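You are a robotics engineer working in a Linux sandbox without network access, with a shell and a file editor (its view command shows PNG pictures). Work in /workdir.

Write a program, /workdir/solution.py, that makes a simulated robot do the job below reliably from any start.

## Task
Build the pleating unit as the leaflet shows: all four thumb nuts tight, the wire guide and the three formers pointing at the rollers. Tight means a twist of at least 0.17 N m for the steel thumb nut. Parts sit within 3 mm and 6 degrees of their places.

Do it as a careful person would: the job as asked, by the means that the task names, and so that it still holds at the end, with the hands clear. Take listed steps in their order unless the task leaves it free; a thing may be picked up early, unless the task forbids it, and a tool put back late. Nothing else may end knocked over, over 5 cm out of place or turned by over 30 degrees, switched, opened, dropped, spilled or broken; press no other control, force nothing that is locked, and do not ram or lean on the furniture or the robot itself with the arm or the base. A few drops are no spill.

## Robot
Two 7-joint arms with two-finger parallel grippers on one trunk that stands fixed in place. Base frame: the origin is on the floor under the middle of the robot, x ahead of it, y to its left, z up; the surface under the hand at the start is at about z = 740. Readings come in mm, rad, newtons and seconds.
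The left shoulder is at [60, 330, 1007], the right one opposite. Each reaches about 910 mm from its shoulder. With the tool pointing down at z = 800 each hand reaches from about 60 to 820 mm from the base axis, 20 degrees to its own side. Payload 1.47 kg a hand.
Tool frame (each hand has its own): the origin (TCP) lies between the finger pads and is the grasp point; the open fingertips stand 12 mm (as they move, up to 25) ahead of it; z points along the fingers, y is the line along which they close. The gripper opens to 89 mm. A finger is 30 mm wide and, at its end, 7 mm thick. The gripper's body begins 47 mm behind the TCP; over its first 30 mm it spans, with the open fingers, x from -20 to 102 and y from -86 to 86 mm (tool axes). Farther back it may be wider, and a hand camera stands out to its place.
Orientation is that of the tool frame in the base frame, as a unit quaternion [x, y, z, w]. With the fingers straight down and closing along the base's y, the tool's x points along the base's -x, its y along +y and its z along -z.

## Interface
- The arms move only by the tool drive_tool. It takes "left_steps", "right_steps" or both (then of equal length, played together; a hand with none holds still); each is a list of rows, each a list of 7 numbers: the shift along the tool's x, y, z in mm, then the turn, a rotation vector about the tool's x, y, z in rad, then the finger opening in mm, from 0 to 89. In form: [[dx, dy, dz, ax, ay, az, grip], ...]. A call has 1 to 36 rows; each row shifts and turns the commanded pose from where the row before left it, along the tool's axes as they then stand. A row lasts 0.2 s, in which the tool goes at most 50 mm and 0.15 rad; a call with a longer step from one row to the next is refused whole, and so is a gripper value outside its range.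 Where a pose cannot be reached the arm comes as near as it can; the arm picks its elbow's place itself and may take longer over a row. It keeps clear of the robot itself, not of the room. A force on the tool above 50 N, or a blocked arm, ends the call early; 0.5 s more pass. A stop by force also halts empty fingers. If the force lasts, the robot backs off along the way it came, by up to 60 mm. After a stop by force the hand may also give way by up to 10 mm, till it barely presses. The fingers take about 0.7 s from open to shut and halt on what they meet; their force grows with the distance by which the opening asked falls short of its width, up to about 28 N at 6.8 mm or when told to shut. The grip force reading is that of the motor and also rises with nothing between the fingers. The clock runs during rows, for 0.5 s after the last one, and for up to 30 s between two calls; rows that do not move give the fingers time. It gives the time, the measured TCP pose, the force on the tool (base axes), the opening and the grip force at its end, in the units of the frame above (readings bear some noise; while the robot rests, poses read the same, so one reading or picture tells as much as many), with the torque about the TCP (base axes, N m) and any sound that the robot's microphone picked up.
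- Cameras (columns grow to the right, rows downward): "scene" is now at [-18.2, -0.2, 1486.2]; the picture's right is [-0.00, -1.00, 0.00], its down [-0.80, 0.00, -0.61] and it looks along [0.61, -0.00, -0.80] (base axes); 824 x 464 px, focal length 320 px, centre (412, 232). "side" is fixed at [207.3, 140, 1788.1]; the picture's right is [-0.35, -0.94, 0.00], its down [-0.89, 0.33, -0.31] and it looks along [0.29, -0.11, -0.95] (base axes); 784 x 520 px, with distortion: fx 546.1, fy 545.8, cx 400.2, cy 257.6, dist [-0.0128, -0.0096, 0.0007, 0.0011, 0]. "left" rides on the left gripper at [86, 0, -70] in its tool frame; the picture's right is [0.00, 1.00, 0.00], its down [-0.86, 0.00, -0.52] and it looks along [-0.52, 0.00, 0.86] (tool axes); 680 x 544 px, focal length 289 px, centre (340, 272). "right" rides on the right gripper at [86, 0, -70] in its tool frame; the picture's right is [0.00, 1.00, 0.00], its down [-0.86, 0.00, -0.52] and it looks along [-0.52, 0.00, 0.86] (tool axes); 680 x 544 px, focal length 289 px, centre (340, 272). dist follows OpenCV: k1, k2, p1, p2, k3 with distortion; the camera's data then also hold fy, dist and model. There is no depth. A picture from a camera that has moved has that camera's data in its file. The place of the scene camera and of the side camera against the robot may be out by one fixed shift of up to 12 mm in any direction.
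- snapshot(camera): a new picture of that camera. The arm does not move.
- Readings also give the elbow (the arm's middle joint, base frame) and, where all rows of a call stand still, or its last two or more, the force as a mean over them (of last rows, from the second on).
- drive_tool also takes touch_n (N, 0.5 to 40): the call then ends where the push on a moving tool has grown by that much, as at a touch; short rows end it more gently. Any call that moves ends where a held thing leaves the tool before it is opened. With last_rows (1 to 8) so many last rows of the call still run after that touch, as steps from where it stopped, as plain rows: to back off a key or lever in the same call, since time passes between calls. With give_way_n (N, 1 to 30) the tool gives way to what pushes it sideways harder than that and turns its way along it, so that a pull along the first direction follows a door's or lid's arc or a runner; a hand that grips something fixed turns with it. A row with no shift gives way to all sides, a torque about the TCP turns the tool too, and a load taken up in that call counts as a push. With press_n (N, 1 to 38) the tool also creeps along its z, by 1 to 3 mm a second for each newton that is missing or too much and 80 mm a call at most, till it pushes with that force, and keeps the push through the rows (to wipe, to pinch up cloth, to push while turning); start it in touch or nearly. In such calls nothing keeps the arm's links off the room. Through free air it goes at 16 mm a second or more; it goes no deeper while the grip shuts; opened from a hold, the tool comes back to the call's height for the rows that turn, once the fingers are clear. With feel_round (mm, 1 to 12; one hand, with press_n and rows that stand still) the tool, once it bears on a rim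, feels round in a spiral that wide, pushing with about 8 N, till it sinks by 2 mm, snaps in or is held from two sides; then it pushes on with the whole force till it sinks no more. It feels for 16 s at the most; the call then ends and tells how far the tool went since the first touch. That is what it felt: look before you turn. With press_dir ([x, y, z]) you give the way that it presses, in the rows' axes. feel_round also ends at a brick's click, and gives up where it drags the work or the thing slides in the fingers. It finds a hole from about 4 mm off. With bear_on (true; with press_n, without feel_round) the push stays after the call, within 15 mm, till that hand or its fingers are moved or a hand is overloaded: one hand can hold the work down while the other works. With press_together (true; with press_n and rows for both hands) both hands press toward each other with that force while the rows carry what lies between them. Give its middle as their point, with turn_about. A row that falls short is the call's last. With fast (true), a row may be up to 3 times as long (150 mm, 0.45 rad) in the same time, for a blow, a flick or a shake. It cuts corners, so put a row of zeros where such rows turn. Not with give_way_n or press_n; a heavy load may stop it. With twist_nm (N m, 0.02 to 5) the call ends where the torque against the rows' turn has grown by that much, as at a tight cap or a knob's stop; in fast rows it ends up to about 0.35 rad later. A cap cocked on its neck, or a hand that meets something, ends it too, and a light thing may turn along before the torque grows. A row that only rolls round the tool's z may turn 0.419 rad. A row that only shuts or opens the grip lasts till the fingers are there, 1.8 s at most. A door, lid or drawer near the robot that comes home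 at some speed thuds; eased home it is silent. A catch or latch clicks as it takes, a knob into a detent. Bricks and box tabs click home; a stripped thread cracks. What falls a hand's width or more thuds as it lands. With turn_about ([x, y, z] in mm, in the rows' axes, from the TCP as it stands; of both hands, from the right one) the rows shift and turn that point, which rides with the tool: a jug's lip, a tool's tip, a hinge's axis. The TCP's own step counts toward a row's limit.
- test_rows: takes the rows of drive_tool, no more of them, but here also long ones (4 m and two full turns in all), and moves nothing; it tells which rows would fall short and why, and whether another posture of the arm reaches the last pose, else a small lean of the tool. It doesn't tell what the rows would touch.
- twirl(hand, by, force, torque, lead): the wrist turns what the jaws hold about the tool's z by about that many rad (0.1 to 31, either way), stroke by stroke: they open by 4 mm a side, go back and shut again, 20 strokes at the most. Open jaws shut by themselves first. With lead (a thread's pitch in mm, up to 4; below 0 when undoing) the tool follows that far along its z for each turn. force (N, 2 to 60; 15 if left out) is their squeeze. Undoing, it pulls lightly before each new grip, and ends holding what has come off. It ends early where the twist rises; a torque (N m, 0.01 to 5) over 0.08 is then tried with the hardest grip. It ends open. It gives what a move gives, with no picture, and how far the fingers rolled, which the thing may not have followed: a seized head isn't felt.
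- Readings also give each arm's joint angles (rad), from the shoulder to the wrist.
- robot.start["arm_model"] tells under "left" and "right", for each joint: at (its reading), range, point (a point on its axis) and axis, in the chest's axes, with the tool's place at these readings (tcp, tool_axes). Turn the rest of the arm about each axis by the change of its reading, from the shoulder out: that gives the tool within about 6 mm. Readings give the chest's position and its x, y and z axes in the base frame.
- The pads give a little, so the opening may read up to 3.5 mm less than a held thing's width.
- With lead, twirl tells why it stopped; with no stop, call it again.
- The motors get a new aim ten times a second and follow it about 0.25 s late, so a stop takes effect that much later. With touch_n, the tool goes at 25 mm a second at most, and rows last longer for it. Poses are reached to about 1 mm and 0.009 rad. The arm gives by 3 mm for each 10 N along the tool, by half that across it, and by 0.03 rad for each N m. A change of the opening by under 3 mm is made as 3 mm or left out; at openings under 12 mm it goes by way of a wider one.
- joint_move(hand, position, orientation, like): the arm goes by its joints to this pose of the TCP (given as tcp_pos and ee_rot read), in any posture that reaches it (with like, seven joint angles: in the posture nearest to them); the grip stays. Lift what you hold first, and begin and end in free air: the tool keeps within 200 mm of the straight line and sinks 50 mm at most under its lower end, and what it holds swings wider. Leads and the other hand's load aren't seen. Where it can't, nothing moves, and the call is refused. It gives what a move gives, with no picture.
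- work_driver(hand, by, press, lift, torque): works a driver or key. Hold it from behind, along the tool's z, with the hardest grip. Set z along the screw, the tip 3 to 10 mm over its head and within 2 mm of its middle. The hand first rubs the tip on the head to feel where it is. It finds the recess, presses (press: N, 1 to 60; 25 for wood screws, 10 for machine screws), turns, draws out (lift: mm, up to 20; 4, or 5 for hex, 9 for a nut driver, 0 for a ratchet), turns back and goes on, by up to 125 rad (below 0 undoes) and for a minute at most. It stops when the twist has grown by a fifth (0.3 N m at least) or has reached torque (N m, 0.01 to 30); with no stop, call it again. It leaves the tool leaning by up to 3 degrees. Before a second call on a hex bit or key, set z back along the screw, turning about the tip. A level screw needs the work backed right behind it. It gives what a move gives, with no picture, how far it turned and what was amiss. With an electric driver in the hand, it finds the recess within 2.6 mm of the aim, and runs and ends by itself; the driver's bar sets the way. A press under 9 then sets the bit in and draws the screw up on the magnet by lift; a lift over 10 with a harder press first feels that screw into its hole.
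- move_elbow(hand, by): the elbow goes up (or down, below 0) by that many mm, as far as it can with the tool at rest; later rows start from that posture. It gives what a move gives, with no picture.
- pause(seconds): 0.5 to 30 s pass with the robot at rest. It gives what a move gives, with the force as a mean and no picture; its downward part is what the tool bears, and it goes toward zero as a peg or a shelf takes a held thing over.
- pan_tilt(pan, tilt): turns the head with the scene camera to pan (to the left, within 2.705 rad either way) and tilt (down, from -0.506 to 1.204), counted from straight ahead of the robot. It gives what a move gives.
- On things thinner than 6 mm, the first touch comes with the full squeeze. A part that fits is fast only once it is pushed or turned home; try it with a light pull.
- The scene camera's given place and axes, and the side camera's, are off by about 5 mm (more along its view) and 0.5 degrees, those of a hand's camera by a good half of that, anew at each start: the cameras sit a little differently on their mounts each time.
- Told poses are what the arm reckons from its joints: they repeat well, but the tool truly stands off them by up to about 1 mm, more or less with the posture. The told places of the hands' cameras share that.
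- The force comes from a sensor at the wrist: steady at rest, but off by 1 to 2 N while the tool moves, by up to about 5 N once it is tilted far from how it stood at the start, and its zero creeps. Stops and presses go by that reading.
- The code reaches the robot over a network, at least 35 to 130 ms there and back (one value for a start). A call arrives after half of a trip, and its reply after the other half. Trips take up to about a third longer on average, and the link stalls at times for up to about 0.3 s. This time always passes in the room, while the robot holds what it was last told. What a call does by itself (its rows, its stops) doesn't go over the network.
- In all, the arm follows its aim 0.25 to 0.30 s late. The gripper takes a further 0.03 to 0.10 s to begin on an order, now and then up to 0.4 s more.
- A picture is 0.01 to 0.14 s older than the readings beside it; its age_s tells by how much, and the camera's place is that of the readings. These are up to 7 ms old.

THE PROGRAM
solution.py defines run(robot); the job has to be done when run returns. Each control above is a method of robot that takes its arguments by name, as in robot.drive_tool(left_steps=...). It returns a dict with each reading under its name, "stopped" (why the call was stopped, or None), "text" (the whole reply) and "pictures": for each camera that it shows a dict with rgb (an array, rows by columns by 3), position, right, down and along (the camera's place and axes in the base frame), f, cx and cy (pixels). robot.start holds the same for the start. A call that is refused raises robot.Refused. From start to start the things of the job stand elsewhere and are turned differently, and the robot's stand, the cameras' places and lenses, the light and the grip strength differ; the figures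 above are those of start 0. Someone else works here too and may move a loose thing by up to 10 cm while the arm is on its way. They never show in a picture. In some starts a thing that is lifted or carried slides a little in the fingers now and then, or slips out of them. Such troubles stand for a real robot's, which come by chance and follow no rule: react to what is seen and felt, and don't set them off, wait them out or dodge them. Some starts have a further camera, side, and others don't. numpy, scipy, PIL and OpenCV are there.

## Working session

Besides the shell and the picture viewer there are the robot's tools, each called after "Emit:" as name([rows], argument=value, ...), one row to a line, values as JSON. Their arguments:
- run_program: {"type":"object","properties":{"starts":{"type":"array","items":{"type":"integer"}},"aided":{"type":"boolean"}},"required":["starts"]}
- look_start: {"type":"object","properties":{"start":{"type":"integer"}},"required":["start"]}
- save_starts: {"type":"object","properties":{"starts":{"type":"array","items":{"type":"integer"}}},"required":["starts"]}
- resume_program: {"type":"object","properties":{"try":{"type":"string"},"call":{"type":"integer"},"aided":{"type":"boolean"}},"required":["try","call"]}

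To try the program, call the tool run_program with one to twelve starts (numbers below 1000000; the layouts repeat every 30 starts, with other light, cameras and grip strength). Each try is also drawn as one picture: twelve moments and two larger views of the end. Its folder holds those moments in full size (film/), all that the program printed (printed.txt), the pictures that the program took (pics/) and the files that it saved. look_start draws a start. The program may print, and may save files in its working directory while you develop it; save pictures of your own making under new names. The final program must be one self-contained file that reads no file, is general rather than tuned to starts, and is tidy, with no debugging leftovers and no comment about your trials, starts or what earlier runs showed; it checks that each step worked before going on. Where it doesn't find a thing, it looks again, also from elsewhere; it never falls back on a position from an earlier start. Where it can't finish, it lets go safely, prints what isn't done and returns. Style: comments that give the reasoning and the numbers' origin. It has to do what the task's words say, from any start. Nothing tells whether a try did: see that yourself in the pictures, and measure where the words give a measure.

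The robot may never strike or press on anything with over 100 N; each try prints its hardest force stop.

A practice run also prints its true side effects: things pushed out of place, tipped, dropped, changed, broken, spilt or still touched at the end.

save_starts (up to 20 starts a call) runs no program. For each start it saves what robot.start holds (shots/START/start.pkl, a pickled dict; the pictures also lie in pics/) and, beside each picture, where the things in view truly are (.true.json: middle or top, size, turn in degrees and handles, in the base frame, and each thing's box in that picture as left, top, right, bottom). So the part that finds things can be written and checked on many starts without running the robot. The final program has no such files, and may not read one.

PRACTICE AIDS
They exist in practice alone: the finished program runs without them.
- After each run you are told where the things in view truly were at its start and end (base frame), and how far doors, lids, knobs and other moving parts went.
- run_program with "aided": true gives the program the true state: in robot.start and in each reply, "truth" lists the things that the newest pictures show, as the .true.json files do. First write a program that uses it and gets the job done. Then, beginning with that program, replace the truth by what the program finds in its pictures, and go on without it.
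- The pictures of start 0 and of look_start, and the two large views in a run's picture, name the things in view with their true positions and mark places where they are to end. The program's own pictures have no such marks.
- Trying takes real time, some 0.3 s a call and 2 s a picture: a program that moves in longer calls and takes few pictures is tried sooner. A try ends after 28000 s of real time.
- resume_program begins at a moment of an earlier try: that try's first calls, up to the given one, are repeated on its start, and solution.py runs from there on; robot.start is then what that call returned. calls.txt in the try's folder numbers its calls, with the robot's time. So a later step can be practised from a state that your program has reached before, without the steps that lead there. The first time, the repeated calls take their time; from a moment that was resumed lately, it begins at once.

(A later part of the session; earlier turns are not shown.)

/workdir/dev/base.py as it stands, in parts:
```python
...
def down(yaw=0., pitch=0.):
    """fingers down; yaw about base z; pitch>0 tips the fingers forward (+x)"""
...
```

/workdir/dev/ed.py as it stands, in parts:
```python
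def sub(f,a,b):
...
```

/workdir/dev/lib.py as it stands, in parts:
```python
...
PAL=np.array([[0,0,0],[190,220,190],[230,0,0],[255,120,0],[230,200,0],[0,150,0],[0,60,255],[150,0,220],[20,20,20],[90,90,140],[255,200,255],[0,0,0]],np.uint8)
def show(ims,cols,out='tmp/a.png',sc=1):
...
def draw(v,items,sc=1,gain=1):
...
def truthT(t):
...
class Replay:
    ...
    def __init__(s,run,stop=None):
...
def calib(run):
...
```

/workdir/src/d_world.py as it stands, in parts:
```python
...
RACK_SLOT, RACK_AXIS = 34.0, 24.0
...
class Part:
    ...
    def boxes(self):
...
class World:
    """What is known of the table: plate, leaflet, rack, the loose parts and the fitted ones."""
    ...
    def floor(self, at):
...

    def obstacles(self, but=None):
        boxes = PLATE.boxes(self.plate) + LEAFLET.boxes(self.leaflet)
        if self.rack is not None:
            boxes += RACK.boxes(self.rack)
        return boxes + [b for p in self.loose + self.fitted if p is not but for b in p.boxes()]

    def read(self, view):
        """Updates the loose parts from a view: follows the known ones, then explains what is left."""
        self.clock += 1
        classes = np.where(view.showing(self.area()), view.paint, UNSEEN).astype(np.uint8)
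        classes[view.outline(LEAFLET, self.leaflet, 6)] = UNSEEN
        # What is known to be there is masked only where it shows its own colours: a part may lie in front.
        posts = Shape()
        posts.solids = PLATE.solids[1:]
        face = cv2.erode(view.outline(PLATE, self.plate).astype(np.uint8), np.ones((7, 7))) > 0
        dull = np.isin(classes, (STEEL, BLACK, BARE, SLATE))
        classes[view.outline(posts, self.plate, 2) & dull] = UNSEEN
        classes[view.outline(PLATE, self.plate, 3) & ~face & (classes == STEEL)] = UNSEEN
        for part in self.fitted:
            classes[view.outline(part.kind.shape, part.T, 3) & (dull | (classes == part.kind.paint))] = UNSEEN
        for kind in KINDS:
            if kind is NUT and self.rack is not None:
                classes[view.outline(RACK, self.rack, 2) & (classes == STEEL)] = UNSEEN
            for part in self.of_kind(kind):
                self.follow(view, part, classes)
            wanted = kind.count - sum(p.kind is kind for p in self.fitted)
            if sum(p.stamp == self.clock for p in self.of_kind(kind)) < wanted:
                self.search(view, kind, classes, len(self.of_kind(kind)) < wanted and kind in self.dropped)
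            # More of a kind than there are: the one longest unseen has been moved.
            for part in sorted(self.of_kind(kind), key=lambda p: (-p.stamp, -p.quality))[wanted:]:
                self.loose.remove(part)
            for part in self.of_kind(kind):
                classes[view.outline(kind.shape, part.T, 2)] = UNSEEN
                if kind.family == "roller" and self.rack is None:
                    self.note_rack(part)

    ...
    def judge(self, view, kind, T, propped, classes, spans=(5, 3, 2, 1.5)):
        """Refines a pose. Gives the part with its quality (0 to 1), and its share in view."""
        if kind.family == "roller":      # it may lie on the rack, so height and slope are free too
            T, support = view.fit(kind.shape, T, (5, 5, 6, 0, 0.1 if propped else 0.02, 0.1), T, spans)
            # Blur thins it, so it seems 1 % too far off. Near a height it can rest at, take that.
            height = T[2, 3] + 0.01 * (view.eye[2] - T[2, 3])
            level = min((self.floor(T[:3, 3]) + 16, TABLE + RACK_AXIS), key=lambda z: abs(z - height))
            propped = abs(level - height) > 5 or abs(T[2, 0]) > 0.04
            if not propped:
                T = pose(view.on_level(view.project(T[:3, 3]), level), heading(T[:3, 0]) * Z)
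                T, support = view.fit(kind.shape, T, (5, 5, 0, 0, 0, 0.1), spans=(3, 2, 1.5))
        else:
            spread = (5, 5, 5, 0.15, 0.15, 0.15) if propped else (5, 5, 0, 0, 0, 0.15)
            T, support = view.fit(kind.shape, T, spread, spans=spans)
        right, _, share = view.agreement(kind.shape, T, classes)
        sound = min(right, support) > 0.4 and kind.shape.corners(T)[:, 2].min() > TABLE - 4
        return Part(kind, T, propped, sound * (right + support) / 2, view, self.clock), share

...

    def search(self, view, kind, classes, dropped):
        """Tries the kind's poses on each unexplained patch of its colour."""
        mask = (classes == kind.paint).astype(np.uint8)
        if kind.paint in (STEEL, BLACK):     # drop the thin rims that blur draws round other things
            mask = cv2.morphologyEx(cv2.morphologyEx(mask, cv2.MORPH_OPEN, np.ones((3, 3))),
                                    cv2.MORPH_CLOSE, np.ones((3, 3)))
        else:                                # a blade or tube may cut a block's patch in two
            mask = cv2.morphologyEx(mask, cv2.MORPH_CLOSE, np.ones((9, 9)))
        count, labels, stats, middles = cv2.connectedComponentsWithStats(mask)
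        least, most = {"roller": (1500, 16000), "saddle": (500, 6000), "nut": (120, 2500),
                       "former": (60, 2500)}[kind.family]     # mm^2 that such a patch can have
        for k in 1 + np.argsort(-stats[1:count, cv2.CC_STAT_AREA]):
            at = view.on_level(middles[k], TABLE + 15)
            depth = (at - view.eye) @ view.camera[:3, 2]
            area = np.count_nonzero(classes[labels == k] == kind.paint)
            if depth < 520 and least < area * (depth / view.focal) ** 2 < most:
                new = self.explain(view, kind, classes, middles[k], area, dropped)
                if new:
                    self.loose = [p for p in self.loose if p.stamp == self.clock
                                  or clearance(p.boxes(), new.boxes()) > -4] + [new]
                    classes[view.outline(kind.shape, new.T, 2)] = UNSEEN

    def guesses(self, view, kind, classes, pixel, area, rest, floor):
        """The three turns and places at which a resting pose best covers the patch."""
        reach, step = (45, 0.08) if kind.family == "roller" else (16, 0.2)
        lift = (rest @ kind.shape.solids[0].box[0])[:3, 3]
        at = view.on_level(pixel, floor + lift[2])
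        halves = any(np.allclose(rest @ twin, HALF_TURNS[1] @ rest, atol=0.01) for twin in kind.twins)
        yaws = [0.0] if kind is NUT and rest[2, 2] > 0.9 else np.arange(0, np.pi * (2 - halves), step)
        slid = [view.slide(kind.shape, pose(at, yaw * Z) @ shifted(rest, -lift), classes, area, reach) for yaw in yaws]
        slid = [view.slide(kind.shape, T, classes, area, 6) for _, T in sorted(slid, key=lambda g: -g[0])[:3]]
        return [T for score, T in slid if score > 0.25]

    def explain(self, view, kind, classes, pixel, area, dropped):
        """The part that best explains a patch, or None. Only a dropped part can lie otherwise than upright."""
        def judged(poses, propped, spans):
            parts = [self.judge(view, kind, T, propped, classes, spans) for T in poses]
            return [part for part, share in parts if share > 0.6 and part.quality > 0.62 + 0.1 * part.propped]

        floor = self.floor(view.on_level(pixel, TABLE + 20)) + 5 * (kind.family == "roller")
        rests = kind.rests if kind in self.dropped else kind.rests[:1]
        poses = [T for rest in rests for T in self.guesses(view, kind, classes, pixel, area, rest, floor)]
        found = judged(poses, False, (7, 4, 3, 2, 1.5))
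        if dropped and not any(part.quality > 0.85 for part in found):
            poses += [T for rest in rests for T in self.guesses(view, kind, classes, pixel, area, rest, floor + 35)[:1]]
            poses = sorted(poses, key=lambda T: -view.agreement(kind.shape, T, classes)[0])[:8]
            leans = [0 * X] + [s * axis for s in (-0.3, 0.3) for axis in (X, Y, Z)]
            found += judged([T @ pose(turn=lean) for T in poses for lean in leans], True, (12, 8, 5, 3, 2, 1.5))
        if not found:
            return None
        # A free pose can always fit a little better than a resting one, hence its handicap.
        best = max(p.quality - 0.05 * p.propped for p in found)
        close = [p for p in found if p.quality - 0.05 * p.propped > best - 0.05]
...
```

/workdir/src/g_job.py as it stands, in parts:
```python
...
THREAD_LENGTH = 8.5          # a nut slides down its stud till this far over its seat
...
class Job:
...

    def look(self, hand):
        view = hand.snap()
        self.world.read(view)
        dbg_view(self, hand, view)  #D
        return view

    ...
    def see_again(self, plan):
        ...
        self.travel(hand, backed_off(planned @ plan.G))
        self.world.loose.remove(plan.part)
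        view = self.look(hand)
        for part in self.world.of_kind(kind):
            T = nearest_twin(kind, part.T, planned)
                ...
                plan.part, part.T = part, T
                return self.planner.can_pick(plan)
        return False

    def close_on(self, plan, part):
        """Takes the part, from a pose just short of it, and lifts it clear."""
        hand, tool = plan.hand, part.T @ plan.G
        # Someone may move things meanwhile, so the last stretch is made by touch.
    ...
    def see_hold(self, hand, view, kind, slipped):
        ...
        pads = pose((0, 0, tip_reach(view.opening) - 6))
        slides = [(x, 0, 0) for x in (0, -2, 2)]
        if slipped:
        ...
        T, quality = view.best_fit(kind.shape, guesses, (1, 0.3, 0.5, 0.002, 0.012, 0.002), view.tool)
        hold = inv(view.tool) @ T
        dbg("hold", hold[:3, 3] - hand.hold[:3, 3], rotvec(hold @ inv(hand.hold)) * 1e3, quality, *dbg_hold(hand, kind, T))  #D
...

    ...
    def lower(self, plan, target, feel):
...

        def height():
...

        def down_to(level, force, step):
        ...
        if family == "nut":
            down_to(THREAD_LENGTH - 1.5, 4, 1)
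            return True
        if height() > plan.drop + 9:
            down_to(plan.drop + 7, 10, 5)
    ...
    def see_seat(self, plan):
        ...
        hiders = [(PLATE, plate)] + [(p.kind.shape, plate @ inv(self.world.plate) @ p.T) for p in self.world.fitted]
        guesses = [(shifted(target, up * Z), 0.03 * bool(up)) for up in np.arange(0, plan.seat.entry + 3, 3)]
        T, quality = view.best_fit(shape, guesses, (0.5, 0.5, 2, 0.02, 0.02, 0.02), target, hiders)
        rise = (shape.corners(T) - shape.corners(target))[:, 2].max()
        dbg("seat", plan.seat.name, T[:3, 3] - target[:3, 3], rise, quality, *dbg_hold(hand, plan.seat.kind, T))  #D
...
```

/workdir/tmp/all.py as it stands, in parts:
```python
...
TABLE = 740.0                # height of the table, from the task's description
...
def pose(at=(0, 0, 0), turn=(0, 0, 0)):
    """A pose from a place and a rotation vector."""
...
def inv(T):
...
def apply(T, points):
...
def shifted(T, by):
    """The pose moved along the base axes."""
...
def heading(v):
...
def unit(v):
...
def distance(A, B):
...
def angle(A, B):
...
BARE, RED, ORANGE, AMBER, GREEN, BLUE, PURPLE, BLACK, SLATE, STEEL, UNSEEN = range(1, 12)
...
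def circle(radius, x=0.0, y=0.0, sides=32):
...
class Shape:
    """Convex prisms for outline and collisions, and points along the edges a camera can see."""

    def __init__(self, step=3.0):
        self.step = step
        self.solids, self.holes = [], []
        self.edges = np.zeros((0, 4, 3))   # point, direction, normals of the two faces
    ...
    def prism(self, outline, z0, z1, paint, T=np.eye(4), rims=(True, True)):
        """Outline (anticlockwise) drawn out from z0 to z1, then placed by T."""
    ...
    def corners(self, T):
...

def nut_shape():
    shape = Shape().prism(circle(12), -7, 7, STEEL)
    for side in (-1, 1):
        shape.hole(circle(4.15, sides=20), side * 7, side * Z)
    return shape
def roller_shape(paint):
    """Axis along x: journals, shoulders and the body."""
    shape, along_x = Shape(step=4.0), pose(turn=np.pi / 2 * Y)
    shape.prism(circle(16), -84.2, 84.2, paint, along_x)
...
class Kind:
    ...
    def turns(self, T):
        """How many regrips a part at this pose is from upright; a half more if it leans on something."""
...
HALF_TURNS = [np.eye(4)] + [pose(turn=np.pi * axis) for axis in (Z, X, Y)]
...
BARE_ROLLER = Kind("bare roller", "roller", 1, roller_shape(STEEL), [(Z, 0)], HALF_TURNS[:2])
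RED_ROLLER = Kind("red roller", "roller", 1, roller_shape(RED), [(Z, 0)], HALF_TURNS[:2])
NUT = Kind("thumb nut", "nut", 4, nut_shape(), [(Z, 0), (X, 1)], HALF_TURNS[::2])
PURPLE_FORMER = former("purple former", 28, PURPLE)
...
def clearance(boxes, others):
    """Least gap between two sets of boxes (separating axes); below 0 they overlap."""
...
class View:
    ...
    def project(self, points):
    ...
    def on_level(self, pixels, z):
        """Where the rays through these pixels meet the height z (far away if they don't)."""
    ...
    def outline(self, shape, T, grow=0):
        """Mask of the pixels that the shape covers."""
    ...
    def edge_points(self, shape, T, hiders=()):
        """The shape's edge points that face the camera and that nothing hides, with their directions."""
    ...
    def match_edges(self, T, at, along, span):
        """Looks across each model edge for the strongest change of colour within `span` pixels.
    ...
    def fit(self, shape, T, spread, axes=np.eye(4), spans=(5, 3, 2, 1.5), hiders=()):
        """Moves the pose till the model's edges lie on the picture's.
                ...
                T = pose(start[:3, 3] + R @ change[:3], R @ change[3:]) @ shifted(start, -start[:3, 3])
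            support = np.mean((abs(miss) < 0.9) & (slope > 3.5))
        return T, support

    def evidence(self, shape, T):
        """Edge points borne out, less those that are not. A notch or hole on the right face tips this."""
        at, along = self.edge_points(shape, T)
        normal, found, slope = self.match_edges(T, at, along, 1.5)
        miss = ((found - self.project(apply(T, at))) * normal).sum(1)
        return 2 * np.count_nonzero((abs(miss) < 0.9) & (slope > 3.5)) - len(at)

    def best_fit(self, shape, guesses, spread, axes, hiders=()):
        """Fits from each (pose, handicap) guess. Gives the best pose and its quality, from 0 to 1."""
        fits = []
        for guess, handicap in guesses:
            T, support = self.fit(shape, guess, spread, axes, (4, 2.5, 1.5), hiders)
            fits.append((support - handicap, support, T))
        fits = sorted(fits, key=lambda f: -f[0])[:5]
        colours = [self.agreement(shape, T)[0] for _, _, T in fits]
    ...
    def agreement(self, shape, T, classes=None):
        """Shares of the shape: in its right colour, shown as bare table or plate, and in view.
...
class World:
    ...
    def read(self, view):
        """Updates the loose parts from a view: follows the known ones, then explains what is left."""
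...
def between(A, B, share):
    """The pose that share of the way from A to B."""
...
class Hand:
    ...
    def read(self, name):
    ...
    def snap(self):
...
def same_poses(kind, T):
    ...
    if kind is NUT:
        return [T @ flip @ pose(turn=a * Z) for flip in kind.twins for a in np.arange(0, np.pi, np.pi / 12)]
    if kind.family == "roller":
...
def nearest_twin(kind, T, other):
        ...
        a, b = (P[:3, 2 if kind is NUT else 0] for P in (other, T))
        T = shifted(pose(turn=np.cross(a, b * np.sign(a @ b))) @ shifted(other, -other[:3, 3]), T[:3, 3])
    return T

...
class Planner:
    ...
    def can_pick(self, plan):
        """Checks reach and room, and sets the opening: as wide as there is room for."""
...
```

View /workdir/tmp/a.png

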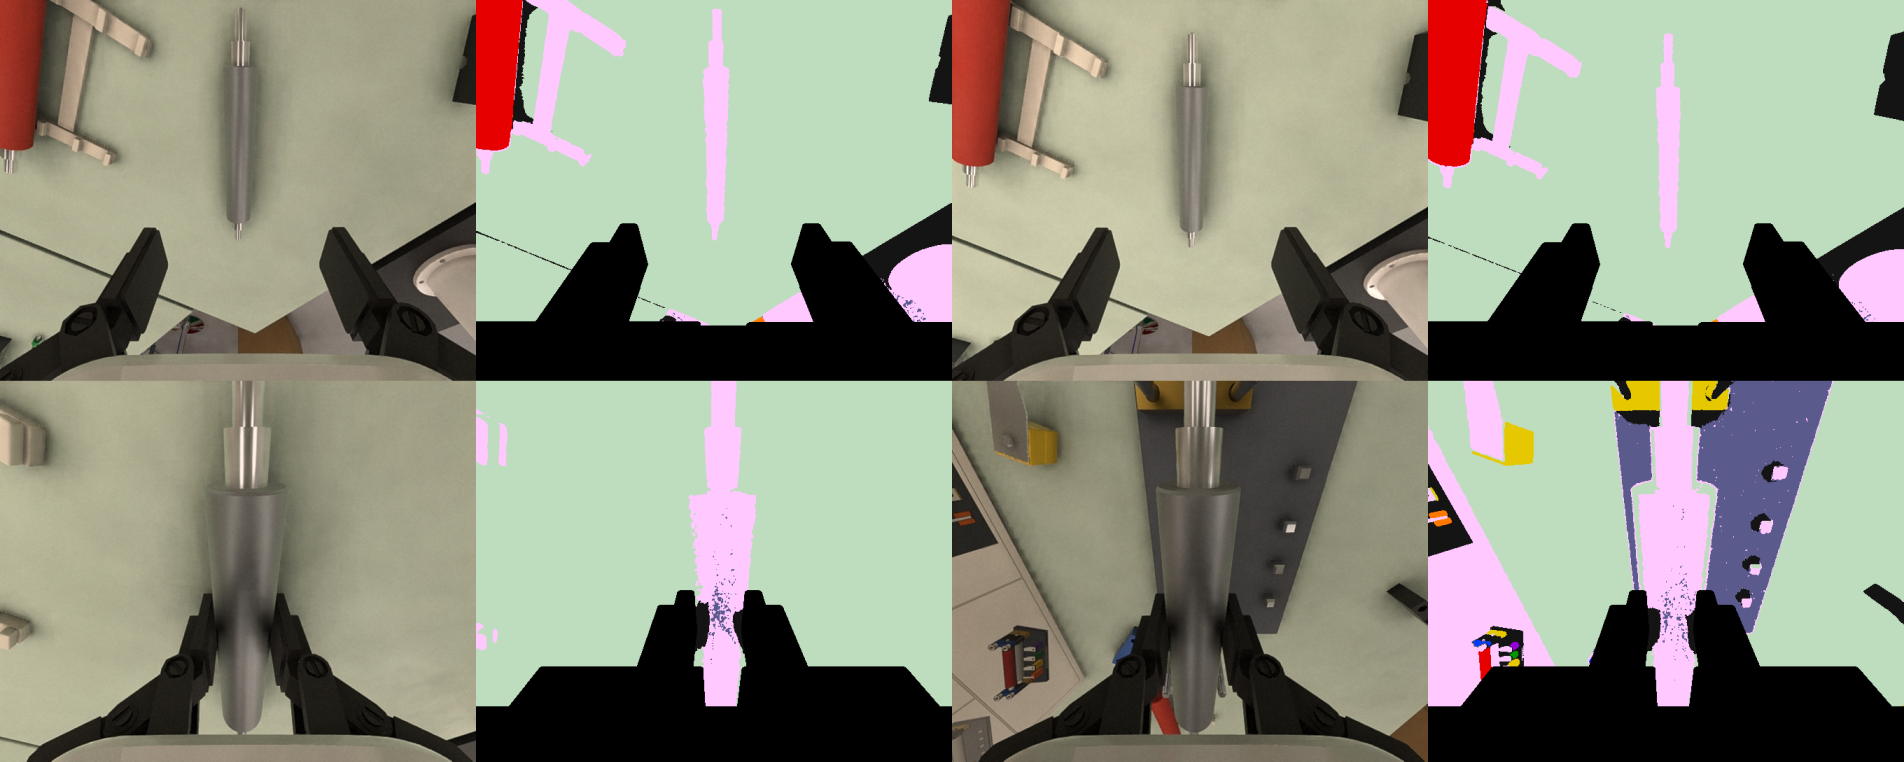

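```bash
cd /workdir && sed -n '/^\[335 /,/^\[353 /p' runs/012_start5/log.txt | cut -c1-200 | head; sed -n '/^\[414 .*PLAN/,/^\[463 /p' runs/012_start10/log.txt | cut -c1-200 | head; cat > tmp/k3.py <<'EOF'
exec(open('dev/lib.py').read())
ims=[]
for run,lo,hi in (('012_start5',335,342),('012_start10',414,428)):
    job,V,rec=calib(run)
    print([(n,r[0]) for n,r in enumerate(rec,1) if lo<n<=hi])
    ns=[n for n in V if lo<n<hi]
    for n in ns[:2]:
        v=V[n](); ims+= [v.rgb,PAL[np.where(v.open,v.paint,UNSEEN)]]
show(ims,4,sc=.7)
EOF
python tmp/k3.py
```

```text
[335 t=606] PLAN purple former [727.  -4. 740.] turns 0.0 q 0.9 right w 24.0 open 42.0 lean 16.71 G [ 2.48  7.39 41.59] cost 5.48 -> [371.  32. 782.] drop 0.0
[341 t=630] PLAN purple former [726.  -3. 740.] turns 0.0 q 0.77 right w 24.0 open 35.0 lean 16.71 G [ 2.48  7.39 41.59] cost 5.48 -> [371.  32. 782.] drop 0.0
[347 t=655] PLAN purple former [726.  -3. 740.] turns 0.0 q 0.77 right w 24.0 open 35.0 lean 16.71 G [ 2.48  7.39 41.59] cost 5.48 -> [371.  32. 782.] drop 0.0
[353 t=680] PLAN purple former [727.  -3. 740.] turns 0.0 q 0.79 right w 24.0 open 31.0 lean 16.11 G [ 2.48  7.39 41.59] cost 5.45 -> [371.  32. 782.] drop 0.0
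[414 t=742] PLAN green former [ 765. -264.  740.] turns 0.0 q 0.8 right w 24.0 open 42.0 lean 7.5 G [ 0.   -3.14 39.33] cost 0.51 -> green former drop 0
[427 t=775] PLAN green former [ 766. -264.  739.] turns 0.0 q 0.82 right w 24.0 open 42.0 lean 4.96 G [ 0.   -3.14 39.33] cost 0.37 -> green former drop 0
[439 t=804] PLAN green former [ 764. -262.  742.] turns 0.0 q 0.83 right w 24.0 open 42.0 lean 4.32 G [ 0.   -3.14 39.33] cost 0.34 -> green former drop 0
[451 t=832] PLAN green former [ 767. -264.  738.] turns 0.0 q 0.82 right w 24.0 open 42.0 lean 2.04 G [ 0.   0.  38.1] cost 0.22 -> green former drop 0
[463 t=861] PLAN green former [ 766. -263.  739.] turns 0.0 q 0.81 right w 24.0 open 42.0 lean 5.03 G [ 0.   -3.14 39.33] cost 0.38 -> green former drop 0
[(336, 'drive_tool'), (337, 'drive_tool'), (338, 'snapshot'), (339, 'drive_tool'), (340, 'drive_tool'), (341, 'snapshot'), (342, 'drive_tool')]
[(415, 'drive_tool'), (416, 'drive_tool'), (417, 'snapshot'), (418, 'drive_tool'), (419, 'drive_tool'), (420, 'snapshot'), (421, 'drive_tool'), (422, 'snapshot'), (423, 'drive_tool'), (424, 'drive_tool'), (425, 'snapshot'), (426, 'drive_tool'), (427, 'snapshot'), (428, 'drive_tool')]
```

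View /workdir/tmp/a.png

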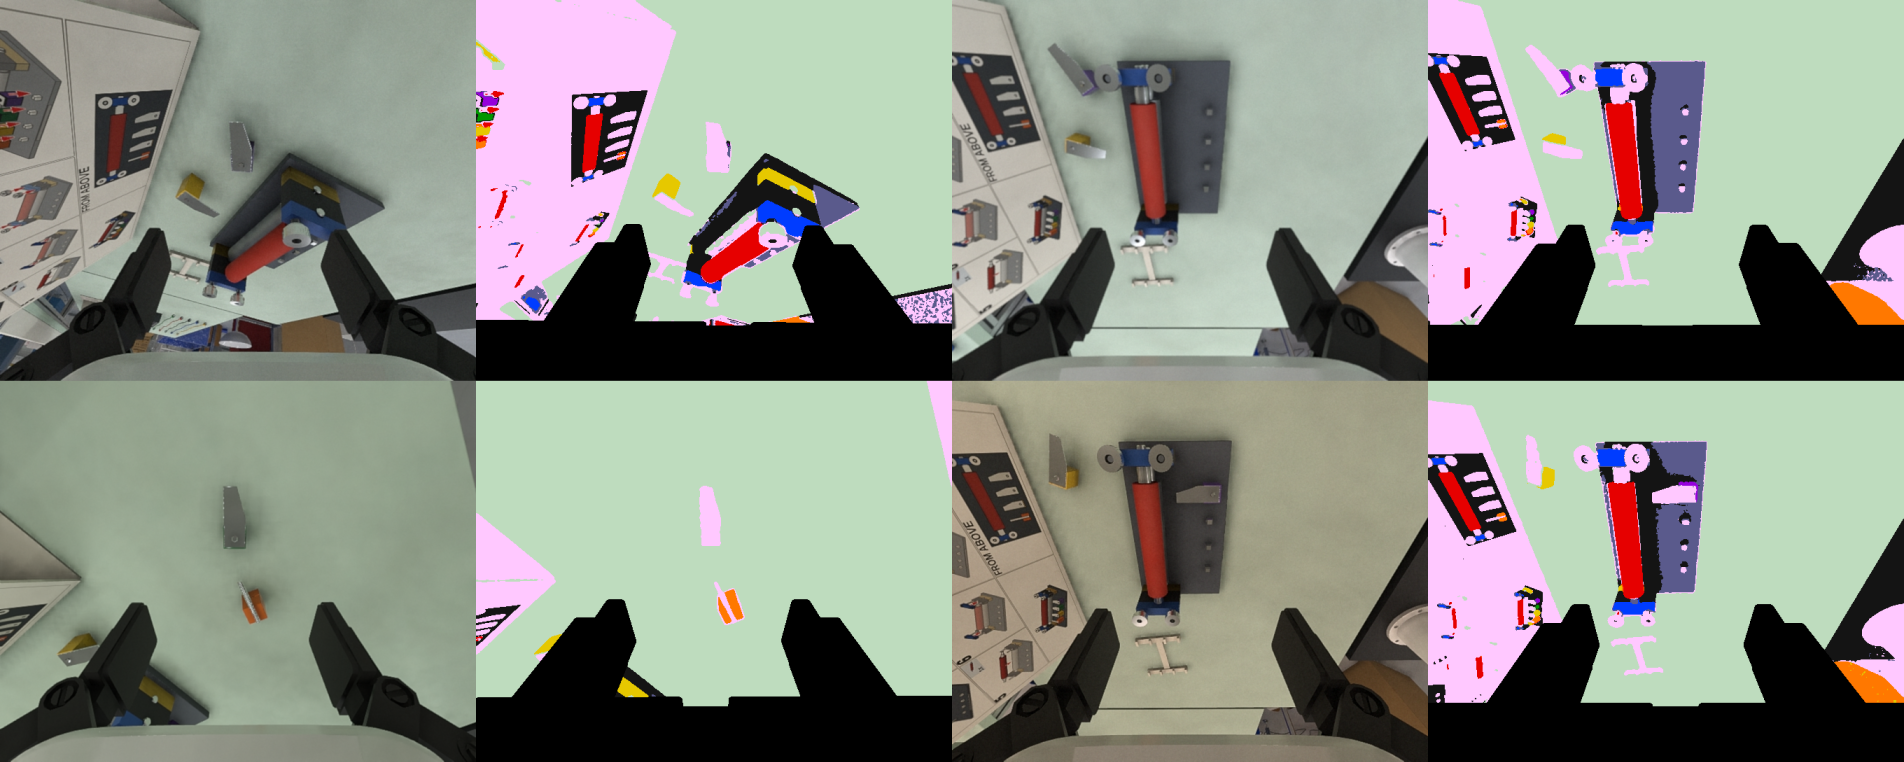

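```bash
cd /workdir && cat dev/ed.py && cat > tmp/e1.py <<'EOF'
exec(open('dev/ed.py').read())
sub('b_','''def nut_shape():
    shape = Shape().prism(circle(12), -7, 7, STEEL)
''','''def nut_shape():
    """A knurled head on a narrower collar."""
    shape = Shape().prism(circle(12), -3, 7, STEEL).prism(circle(9), -7, -3, STEEL)
''')
sub('b_','''    def __init__(self, step=3.0):
        self.step = step
''','''    def __init__(self, step=3.0, long=False):
        self.step = step
        self.long = long         # only its ends tell where it is along its own x
''')
sub('b_','Shape(step=4.0), pose(turn','Shape(step=4.0, long=True), pose(turn')
sub('b_','nut_shape(), [(Z, 0), (X, 1)], HALF_TURNS[::2])','nut_shape(), [(Z, 0), (X, 1), (-Z, 2)])')
sub('c_','''            support = np.mean((abs(miss) < 0.9) & (slope > 3.5))
        return T, support
''','''            support = np.mean((abs(miss) < 0.9) & (slope > 3.5))
            if shape.long and span == spans[0]:
                shift = max(np.arange(-26, 27), key=lambda x: self.ends(T @ pose((x, 0, 0)), at, along)[0])
                start, T = shifted(start, shift * T[:3, 0]), shifted(T, shift * T[:3, 0])
        return T, min(support, self.ends(T, at, along)[1] + 0.2) if shape.long else support

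    def ends(self, T, at, along):
        """How steep the picture is on the edges across a long part's axis, and the share of them borne out."""
        across = abs(along[:, 0]) < 0.5
        at, along = at[across], along[across]
        normal, found, slope = self.match_edges(T, at, along, 1.5)
        pixels = self.project(apply(T, at))
        weight = (normal * unit(self.project(apply(T, at + X)) - pixels)).sum(1) ** 4
        weight = weight / (weight.sum() + 1e-9) * (abs(((found - pixels) * normal).sum(1)) < 1.3)
        return weight @ np.sqrt(slope), weight @ (slope > 3.5)
''')
sub('c_','''    def best_fit(self, shape, guesses, spread, axes, hiders=()):
        """Fits from each (pose, handicap) guess. Gives the best pose and its quality, from 0 to 1."""
        fits = []
        for guess, handicap in guesses:
            T, support = self.fit(shape, guess, spread, axes, (4, 2.5, 1.5), hiders)
            fits.append((support - handicap, support, T))
''','''    def best_fit(self, shape, guesses, handicap, spread, axes, hiders=()):
        """Fits from each guess. Gives the best pose, after the handicap for unlikely ones, and its quality."""
        fits = []
        for guess in guesses:
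            T, support = self.fit(shape, guess, spread, axes, (4, 2.5, 1.5), hiders)
            fits.append((support - handicap(T), support, T))
''')
# world
sub('d_','''    def read(self, view):
        """Updates the loose parts from a view: follows the known ones, then explains what is left."""
''','''    def read(self, view, doubted=None):
        """Updates the loose parts from a view: follows the known ones, then explains what is left."""
''')
sub('d_','self.follow(view, part, classes)\n            wanted','self.follow(view, part, classes, afresh=part is doubted and kind in self.dropped)\n            wanted')
old=open('src/d_world.py').read()
a=old.index('        if kind.family == "roller":      # it may lie'); b=old.index('    def search(')
sub('d_',old[a:b],'''        guesses = [T]
        if kind.family == "roller" and not propped:      # it lies on the floor under it or in the rack
            levels = (self.floor(T[:3, 3]) + 16, TABLE + RACK_AXIS)
            guesses = [pose(view.on_level(view.project(T[:3, 3]), z), heading(T[:3, 0]) * Z) for z in levels]
        spread = (5, 5, 5, 0.15, 0.15, 0.15) if propped else (5, 5, 0, 0, 0, 0.15)
        T, support = max((view.fit(kind.shape, T, spread, spans=spans) for T in guesses), key=lambda fit: fit[1])
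        right, _, share = view.agreement(kind.shape, T, classes)
        lowest = kind.shape.corners(T)[:, 2].min()
        sound = min(right, support) > 0.4 and lowest > TABLE - 4
        if propped and kind.turns(T) % 1 == 0 and lowest < self.floor(T[:3, 3]) + 4:
            sound = False        # it is as good as resting, and the resting pose is the surer one
        return Part(kind, T, propped, sound * (right + support) / 2, view, self.clock), share

    def follow(self, view, part, classes, afresh):
        """Bears a known part out, or forgets it where bare table shows. afresh: try all its poses again."""
        kind = part.kind
        right, bare, share = view.agreement(kind.shape, part.T, classes)
        if share < 0.5:
            return
        found = [self.judge(view, kind, part.T, part.propped, classes)[0]] if right > 0.3 else []
        found = [new for new in found if new.quality > max(0.6, part.quality - 0.2)]
        patch = view.outline(kind.shape, part.T, 4) & (classes == kind.paint)
        if afresh and patch.sum() > 30:
            found += self.explain(view, kind, classes, np.argwhere(patch).mean(0)[::-1], patch.sum(), True)
        if found:
            new = self.loose[self.loose.index(part)] = self.likeliest(view, found)
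            classes[view.outline(kind.shape, new.T, 2)] = UNSEEN
        elif bare > 0.5:
            self.loose.remove(part)

''')
sub('d_','''                new = self.explain(view, kind, classes, middles[k], area, dropped)
                if new:
''','''                found = self.explain(view, kind, classes, middles[k], area, dropped)
                if found:
                    new = self.likeliest(view, found)
''')
sub('d_','''"""The part that best explains a patch, or None. Only a dropped part can lie otherwise than upright."""''','''"""The poses that explain a patch. Only a dropped part can lie otherwise than upright."""''')
sub('d_','''yaws = [0.0] if kind is NUT and rest[2, 2] > 0.9''','''yaws = [0.0] if kind is NUT and abs(rest[2, 2]) > 0.9''')
old=open('src/d_world.py').read()
a=old.index('        if not found:\n            return None'); 
sub('d_',old[a:],'''        return found

    def likeliest(self, view, found):
        """A free pose can always fit a little better than a resting one, so it needs something to lean on."""
        props = [b for p in self.loose if clearance(p.boxes(), found[0].boxes()) < 0 and p.kind is found[0].kind
                 for b in p.boxes()]

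        def handicap(part):
            if not part.propped:
                return 0.0
            return 0.05 if clearance(part.boxes(), self.obstacles(but=part.kind)) < 4 else 0.15

        best = max(p.quality - handicap(p) for p in found)
        close = [p for p in found if p.quality - handicap(p) > best - 0.05]
        return max(close, key=lambda p: view.evidence(p.kind.shape, p.T) * (1 - 3 * handicap(p)))


''')
sub('d_','''        props = [b for p in self.loose if clearance(p.boxes(), found[0].boxes()) < 0 and p.kind is found[0].kind
                 for b in p.boxes()]

''','')
sub('d_','''        return boxes + [b for p in self.loose + self.fitted if p is not but for b in p.boxes()]''',
'''        parts = [p for p in self.loose if p is not but and p.kind is not but] + self.fitted
        return boxes + [b for p in parts for b in p.boxes()]''')
sub('d_','''    def obstacles(self, but=None):
''','''    def obstacles(self, but=None):
        """Boxes round everything, but for one loose part or the loose parts of one kind."""
''')
# plan
sub('f_','''[T @ flip @ pose(turn=a * Z) for flip in kind.twins for a in np.arange(0, np.pi, np.pi / 12)]''','''[T @ pose(turn=a * Z) for a in np.arange(0, np.pi, np.pi / 12)]''')
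sub('f_','''        T = shifted(pose(turn=np.cross(a, b * np.sign(a @ b))) @ shifted(other, -other[:3, 3]), T[:3, 3])
''','''        if a @ b > 0.5:
            T = shifted(pose(turn=np.cross(a, b)) @ shifted(other, -other[:3, 3]), T[:3, 3])
''')
# job
sub('g_','''    def look(self, hand):
        view = hand.snap()
        self.world.read(view)
''','''    def look(self, hand, doubted=None):
        view = hand.snap()
        self.world.read(view, doubted)
''')
sub('g_','''        self.world.loose.remove(plan.part)
        view = self.look(hand)
''','''        view = self.look(hand, doubted=plan.part)
''')
sub('g_','''                return self.planner.can_pick(plan)
        return False
''','''                return self.planner.can_pick(plan)
        if plan.part in self.world.loose:        # neither borne out nor plainly gone: search for it anew
            self.world.loose.remove(plan.part)
        self.planner.failed.append((hand, planned @ plan.G))
        return False
''')
old=open('src/g_job.py').read()
a=old.index('        slides = [(x, 0, 0) for x'); b=old.index('        hold = inv(view.tool) @ T')
sub('g_',old[a:b],'''        asides, sags, swivels = (0, -2.5, 2.5), (0,), (0,)
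        if slipped:
            sags, swivels = (0, 3, 6, -3), (0, -0.1, 0.1, -0.2, 0.2)
        if kind.family == "roller":
            asides, swivels = (0,), 0.35 * np.array(swivels)
        guesses = [view.tool @ pads @ pose((x, 0, z), a * Y) @ inv(pads) @ hand.hold
                   for x in asides for z in sags for a in swivels]
        before = view.tool @ hand.hold

        def handicap(T):
            # One picture hardly tells a sag from a shift aside, but a part that slides goes down.
            by = T[:3, 3] - before[:3, 3]
            aside = np.linalg.norm(by[:2]) * (kind.family != "roller")
            return 0.02 * aside + 0.006 * abs(by[2]) + 0.02 * max(by[2], 0) + 0.4 * angle(T, before)

        T, quality = view.best_fit(kind.shape, guesses, handicap, (1, 0.3, 0.5, 0.002, 0.012, 0.002), view.tool)
''')
sub('g_','''        guesses = [(shifted(target, up * Z), 0.03 * bool(up)) for up in np.arange(0, plan.seat.entry + 3, 3)]
        T, quality = view.best_fit(shape, guesses, (0.5, 0.5, 2, 0.02, 0.02, 0.02), target, hiders)
''','''        guesses = [shifted(target, up * Z) for up in np.arange(0, plan.seat.entry + 3, 3)]
        T, quality = view.best_fit(shape, guesses, lambda T: 0.01 * min(3, distance(T, target)),
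                                   (0.5, 0.5, 2, 0.02, 0.02, 0.02), target, hiders)
''')
sub('g_','''            down_to(THREAD_LENGTH - 1.5, 4, 1)
            return True
''','''            down_to(THREAD_LENGTH - 1.5, 4, 1)
            return height() < THREAD_LENGTH + 2.5
''')
EOF
python tmp/e1.py && cat > tmp/k4.py <<'EOF'
exec(open('dev/lib.py').read())
# replay in-hand and roller fits on recorded views
import re
def truth_at(rec,n):
    for r in rec[:n][::-1]:
        if not isinstance(r[2],str) and r[2].get('truth'): return r[2]['truth']
for run in ('012_start10','012_start0','012_start5','012_start8'):
    job,V,rec=calib(run); W=World(between(job.hands[0].plate,job.hands[1].plate,.5),pose((2000,0,0)))
    lines=open(f'runs/{run}/log.txt').read().splitlines()
    for i,l in enumerate(lines):
        m=re.match(r'\[(\d+) .*PLAN (bare|red) roller \[(.*?)\]',l)
        if not m: continue
        n=min(k for k in V if k>int(m[1])); v=V[n](); kind=BARE_ROLLER if m[2]=='bare' else RED_ROLLER
        t=[t for t in truth_at(rec,n) if t['name'].startswith(m[2])][0]; _,T=truthT(t)
        if t['centre'][2]>766: continue
        out=[]
        for dx,dz in ((0,0),(15,0),(-15,8 if T[2,3]<760 else -8)):
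            t0=time.time()
            p,share=W.judge(v,kind,T@pose((dx,2,dz),.02*Z),False,np.where(v.open,v.paint,UNSEEN).astype(np.uint8))
            out.append(f'{(inv(T)@p.T)[:3,3]} q={p.quality:.2f}')
        print(run,n,m[2],*out,round(time.time()-t0,2))
EOF
python tmp/k4.py
```

```text
def sub(f,a,b):
    import glob
    f=glob.glob('/workdir/src/'+f+'*')[0]
    s=open(f).read(); assert s.count(a)==1,(f,s.count(a),a); open(f,'w').write(s.replace(a,b))
012_start10 71 bare [0.48 1.18 0.  ] q=0.67 [0.43 1.19 0.  ] q=0.65 [0.49 1.99 0.  ] q=0.61 0.05
012_start10 73 bare [0.14 1.91 0.  ] q=0.62 [0.1  1.06 0.  ] q=0.67 [0.06 1.91 0.  ] q=0.62 0.05
012_start10 140 bare [-0.01  1.84  0.  ] q=0.67 [7.24 1.38 8.  ] q=0.63 [-0.01  1.85  0.  ] q=0.64 0.05
012_start10 142 bare [-0.97  1.6   0.  ] q=0.64 [-1.01  0.26  0.  ] q=0.73 [-0.98  1.64  0.  ] q=0.64 0.05
012_start10 144 bare [-0.36  1.43  0.  ] q=0.65 [-0.38  1.5   0.  ] q=0.65 [-0.51  1.57  0.  ] q=0.67 0.05
012_start10 239 red [-0.57  0.15  0.  ] q=0.90 [-0.58  0.15  0.  ] q=0.90 [-0.58  0.15  0.  ] q=0.90 0.05
012_start0 73 bare [0.7  0.73 0.  ] q=0.78 [0.66 0.72 0.  ] q=0.79 [0.77 0.71 0.  ] q=0.79 0.05
012_start0 137 red [-0.07 -0.16  0.  ] q=0.86 [-0.08 -0.16  0.  ] q=0.86 [-0.08 -0.16  0.  ] q=0.86 0.05
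012_start5 80 bare [0.45 0.37 0.  ] q=0.80 [0.55 0.8  0.  ] q=0.65 [0.53 1.03 0.  ] q=0.65 0.04
012_start5 84 bare [0.46 0.44 0.  ] q=0.82 [0.65 0.34 0.  ] q=0.67 [0.47 0.39 0.  ] q=0.77 0.04
012_start5 160 red [-0.7   0.15  0.  ] q=0.86 [-0.7   0.15  0.  ] q=0.86 [-0.7   0.17  0.  ] q=0.85 0.04
012_start8 68 bare [ 0.28 -0.07  0.  ] q=0.84 [ 0.24 -0.06  0.  ] q=0.84 [-0.29  0.71 -8.  ] q=0.67 0.04
012_start8 127 red [-0.07  0.15  0.  ] q=0.89 [-0.09  0.16  0.  ] q=0.89 [-0.08  0.15  0.  ] q=0.89 0.04
```

```bash
cd /workdir && cat > tmp/k5.py <<'EOF'
exec(open('dev/lib.py').read())
def truth_at(rec,n):
    for r in rec[:n][::-1]:
        if not isinstance(r[2],str) and r[2].get('truth'): return r[2]['truth']
ims=[]
for run,n in (('012_start10',71),('012_start10',140),('012_start5',80),('012_start8',68)):
    job,V,rec=calib(run); v=V[n]()
    t=[t for t in truth_at(rec,n) if t['name'].startswith('bare')][0]; _,T=truthT(t)
    T1,s=v.fit(BARE_ROLLER.shape,T,(5,5,0,0,0,.15),spans=(2,1.5)); T2,s2=v.fit(BARE_ROLLER.shape,T,(5,5,0,0,0,.15))
    at,al=v.edge_points(BARE_ROLLER.shape,T1)
    print(t['yaw'],(inv(T)@T1)[:3,3],s,v.agreement(BARE_ROLLER.shape,T1),v.ends(T1,at,al),(inv(T)@T2)[:3,3],s2)
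    for it in ([],[(BARE_ROLLER.shape,T1)]):
        im=draw(v,it,3,1.3); ims.append(im[0:1050,340*3-110:340*3+110])
show(ims,8)
EOF
python tmp/k5.py
```

```text
-52.0 [ 0.13 -0.43  0.  ] 0.7688679245283019 (np.float64(0.8756585879873551), np.float64(0.12434141201264488), np.float64(1.0)) (np.float64(4.083516640256336), np.float64(0.8777734800619736)) [ 0.15 -0.41  0.  ] 0.7688679245283019
-52.0 [-0.87 -0.29  0.  ] 0.7543859649122807 (np.float64(0.8714025890660105), np.float64(0.12859741093398952), np.float64(1.0)) (np.float64(4.169111877810799), np.float64(0.9221875037601812)) [-0.9  -0.39  0.  ] 0.8026315789473685
-86.0 [0.41 0.29 0.  ] 0.7111111111111111 (np.float64(0.8784566919267585), np.float64(0.0763958879258214), np.float64(1.0)) (np.float64(2.9415856816519366), np.float64(0.7610014393216618)) [0.44 0.44 0.  ] 0.7455357142857143
-85.0 [ 0.12 -0.08  0.  ] 0.7747747747747747 (np.float64(0.8731975913124099), np.float64(0.0787136294027565), np.float64(1.0)) (np.float64(3.196858741237821), np.float64(0.7949099362097699)) [ 0.23 -0.06  0.  ] 0.7927927927927928
```

View /workdir/tmp/a.png

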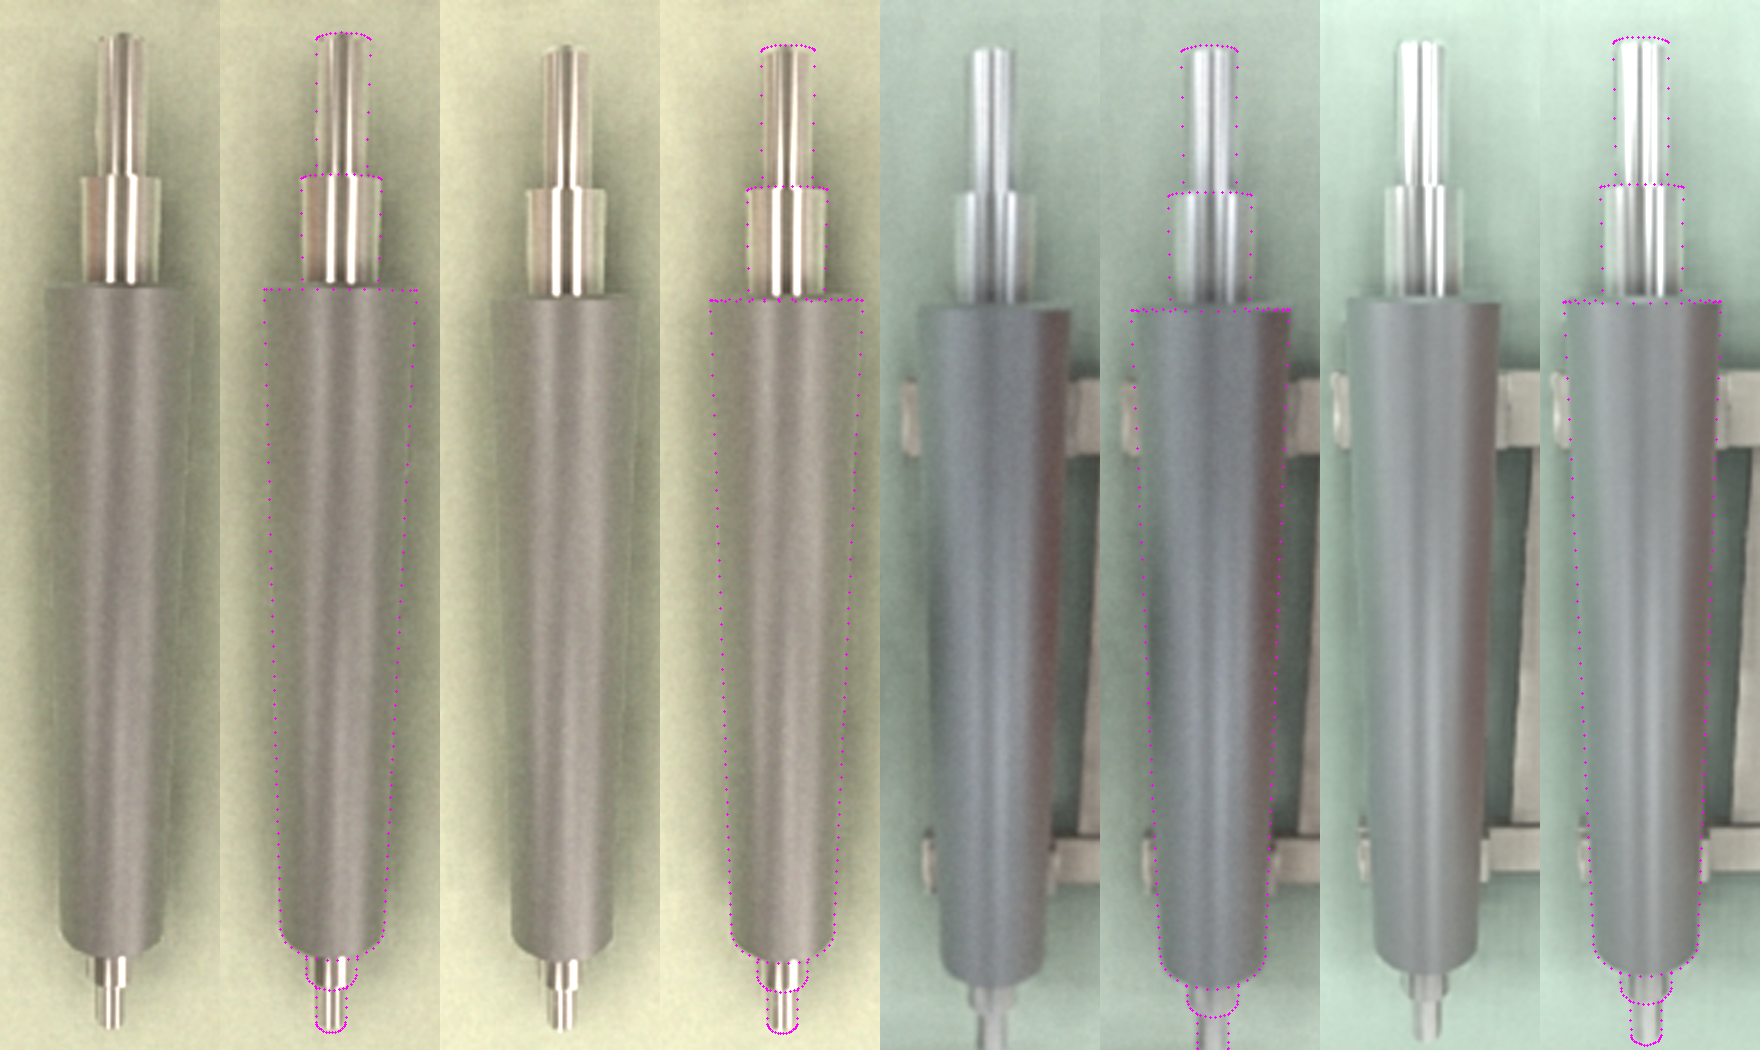

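```bash
cd /workdir && cat > tmp/e2.py <<'EOF'
exec(open('dev/ed.py').read())
sub('d_','''        if kind.family == "roller" and not propped:      # it lies on the floor under it or in the rack
            levels = (self.floor(T[:3, 3]) + 16, TABLE + RACK_AXIS)
            guesses = [pose(view.on_level(view.project(T[:3, 3]), z), heading(T[:3, 0]) * Z) for z in levels]
''','''        if kind.family == "roller" and not propped:
            # It lies on the floor or in the rack. Bare flanks are fainter than their highlights: try close guesses.
            spans = (2.5, 2, 1.5)
            guesses = [pose(view.on_level(view.project(T[:3, 3]), z), (heading(T[:3, 0]) + a) * Z) @ pose(y * Y)
                       for z in (self.floor(T[:3, 3]) + 16, TABLE + RACK_AXIS)
                       for y in (0, -1.7, 1.7, -3.4, 3.4) for a in (0, -0.025, 0.025)]
''')
sub('c_','''                shift = max(np.arange(-26, 27), key=lambda x: self.ends(T @ pose((x, 0, 0)), at, along)[0])
''','''                shift = max(np.arange(-26, 27, 1.3), key=lambda x: self.ends(T @ pose(x * X), at, along)[0])
''')
EOF
python tmp/e2.py && python tmp/k4.py
```

```text
012_start10 71 bare [ 0.14 -0.38  0.  ] q=0.82 [ 0.15 -0.38  0.  ] q=0.82 [ 0.14 -0.4   0.  ] q=0.82 0.57
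012_start10 73 bare [ 0.39 -0.57  0.  ] q=0.80 [ 0.39 -0.52  0.  ] q=0.81 [ 0.42 -0.75  0.  ] q=0.80 0.6
012_start10 140 bare [-0.91 -0.35  0.  ] q=0.83 [-0.88 -0.31  0.  ] q=0.82 [-0.87 -0.39  0.  ] q=0.83 0.62
012_start10 142 bare [-0.98 -0.11  0.  ] q=0.82 [-0.93 -0.38  0.  ] q=0.81 [-0.91 -0.1   0.  ] q=0.82 0.6
012_start10 144 bare [-0.79 -0.13  0.  ] q=0.77 [-0.77 -0.12  0.  ] q=0.78 [-0.78 -0.12  0.  ] q=0.77 0.59
012_start10 239 red [-0.58  0.15  0.  ] q=0.90 [-0.59  0.15  0.  ] q=0.90 [-0.58  0.15  0.  ] q=0.90 0.52
012_start0 73 bare [0.75 0.72 0.  ] q=0.79 [0.69 0.95 0.  ] q=0.80 [0.7  0.82 0.  ] q=0.81 0.53
012_start0 137 red [-0.08 -0.19  0.  ] q=0.86 [-0.04 -0.14  0.  ] q=0.86 [-0.09 -0.18  0.  ] q=0.87 0.52
012_start5 80 bare [0.44 0.69 0.  ] q=0.82 [0.47 0.45 0.  ] q=0.81 [0.45 0.69 0.  ] q=0.82 0.54
012_start5 84 bare [0.46 0.44 0.  ] q=0.82 [0.45 0.47 0.  ] q=0.81 [0.46 0.48 0.  ] q=0.81 0.54
012_start5 160 red [-0.67  0.37  0.  ] q=0.87 [-0.69  0.15  0.  ] q=0.86 [-0.71  0.15  0.  ] q=0.86 0.53
012_start8 68 bare [ 0.19 -0.06  0.  ] q=0.83 [-0.04 -0.06  0.  ] q=0.82 [ 0.18 -0.1   0.  ] q=0.84 0.57
012_start8 127 red [-0.09  0.15  0.  ] q=0.89 [-0.09  0.16  0.  ] q=0.89 [-0.08  0.15  0.  ] q=0.89 0.52
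```

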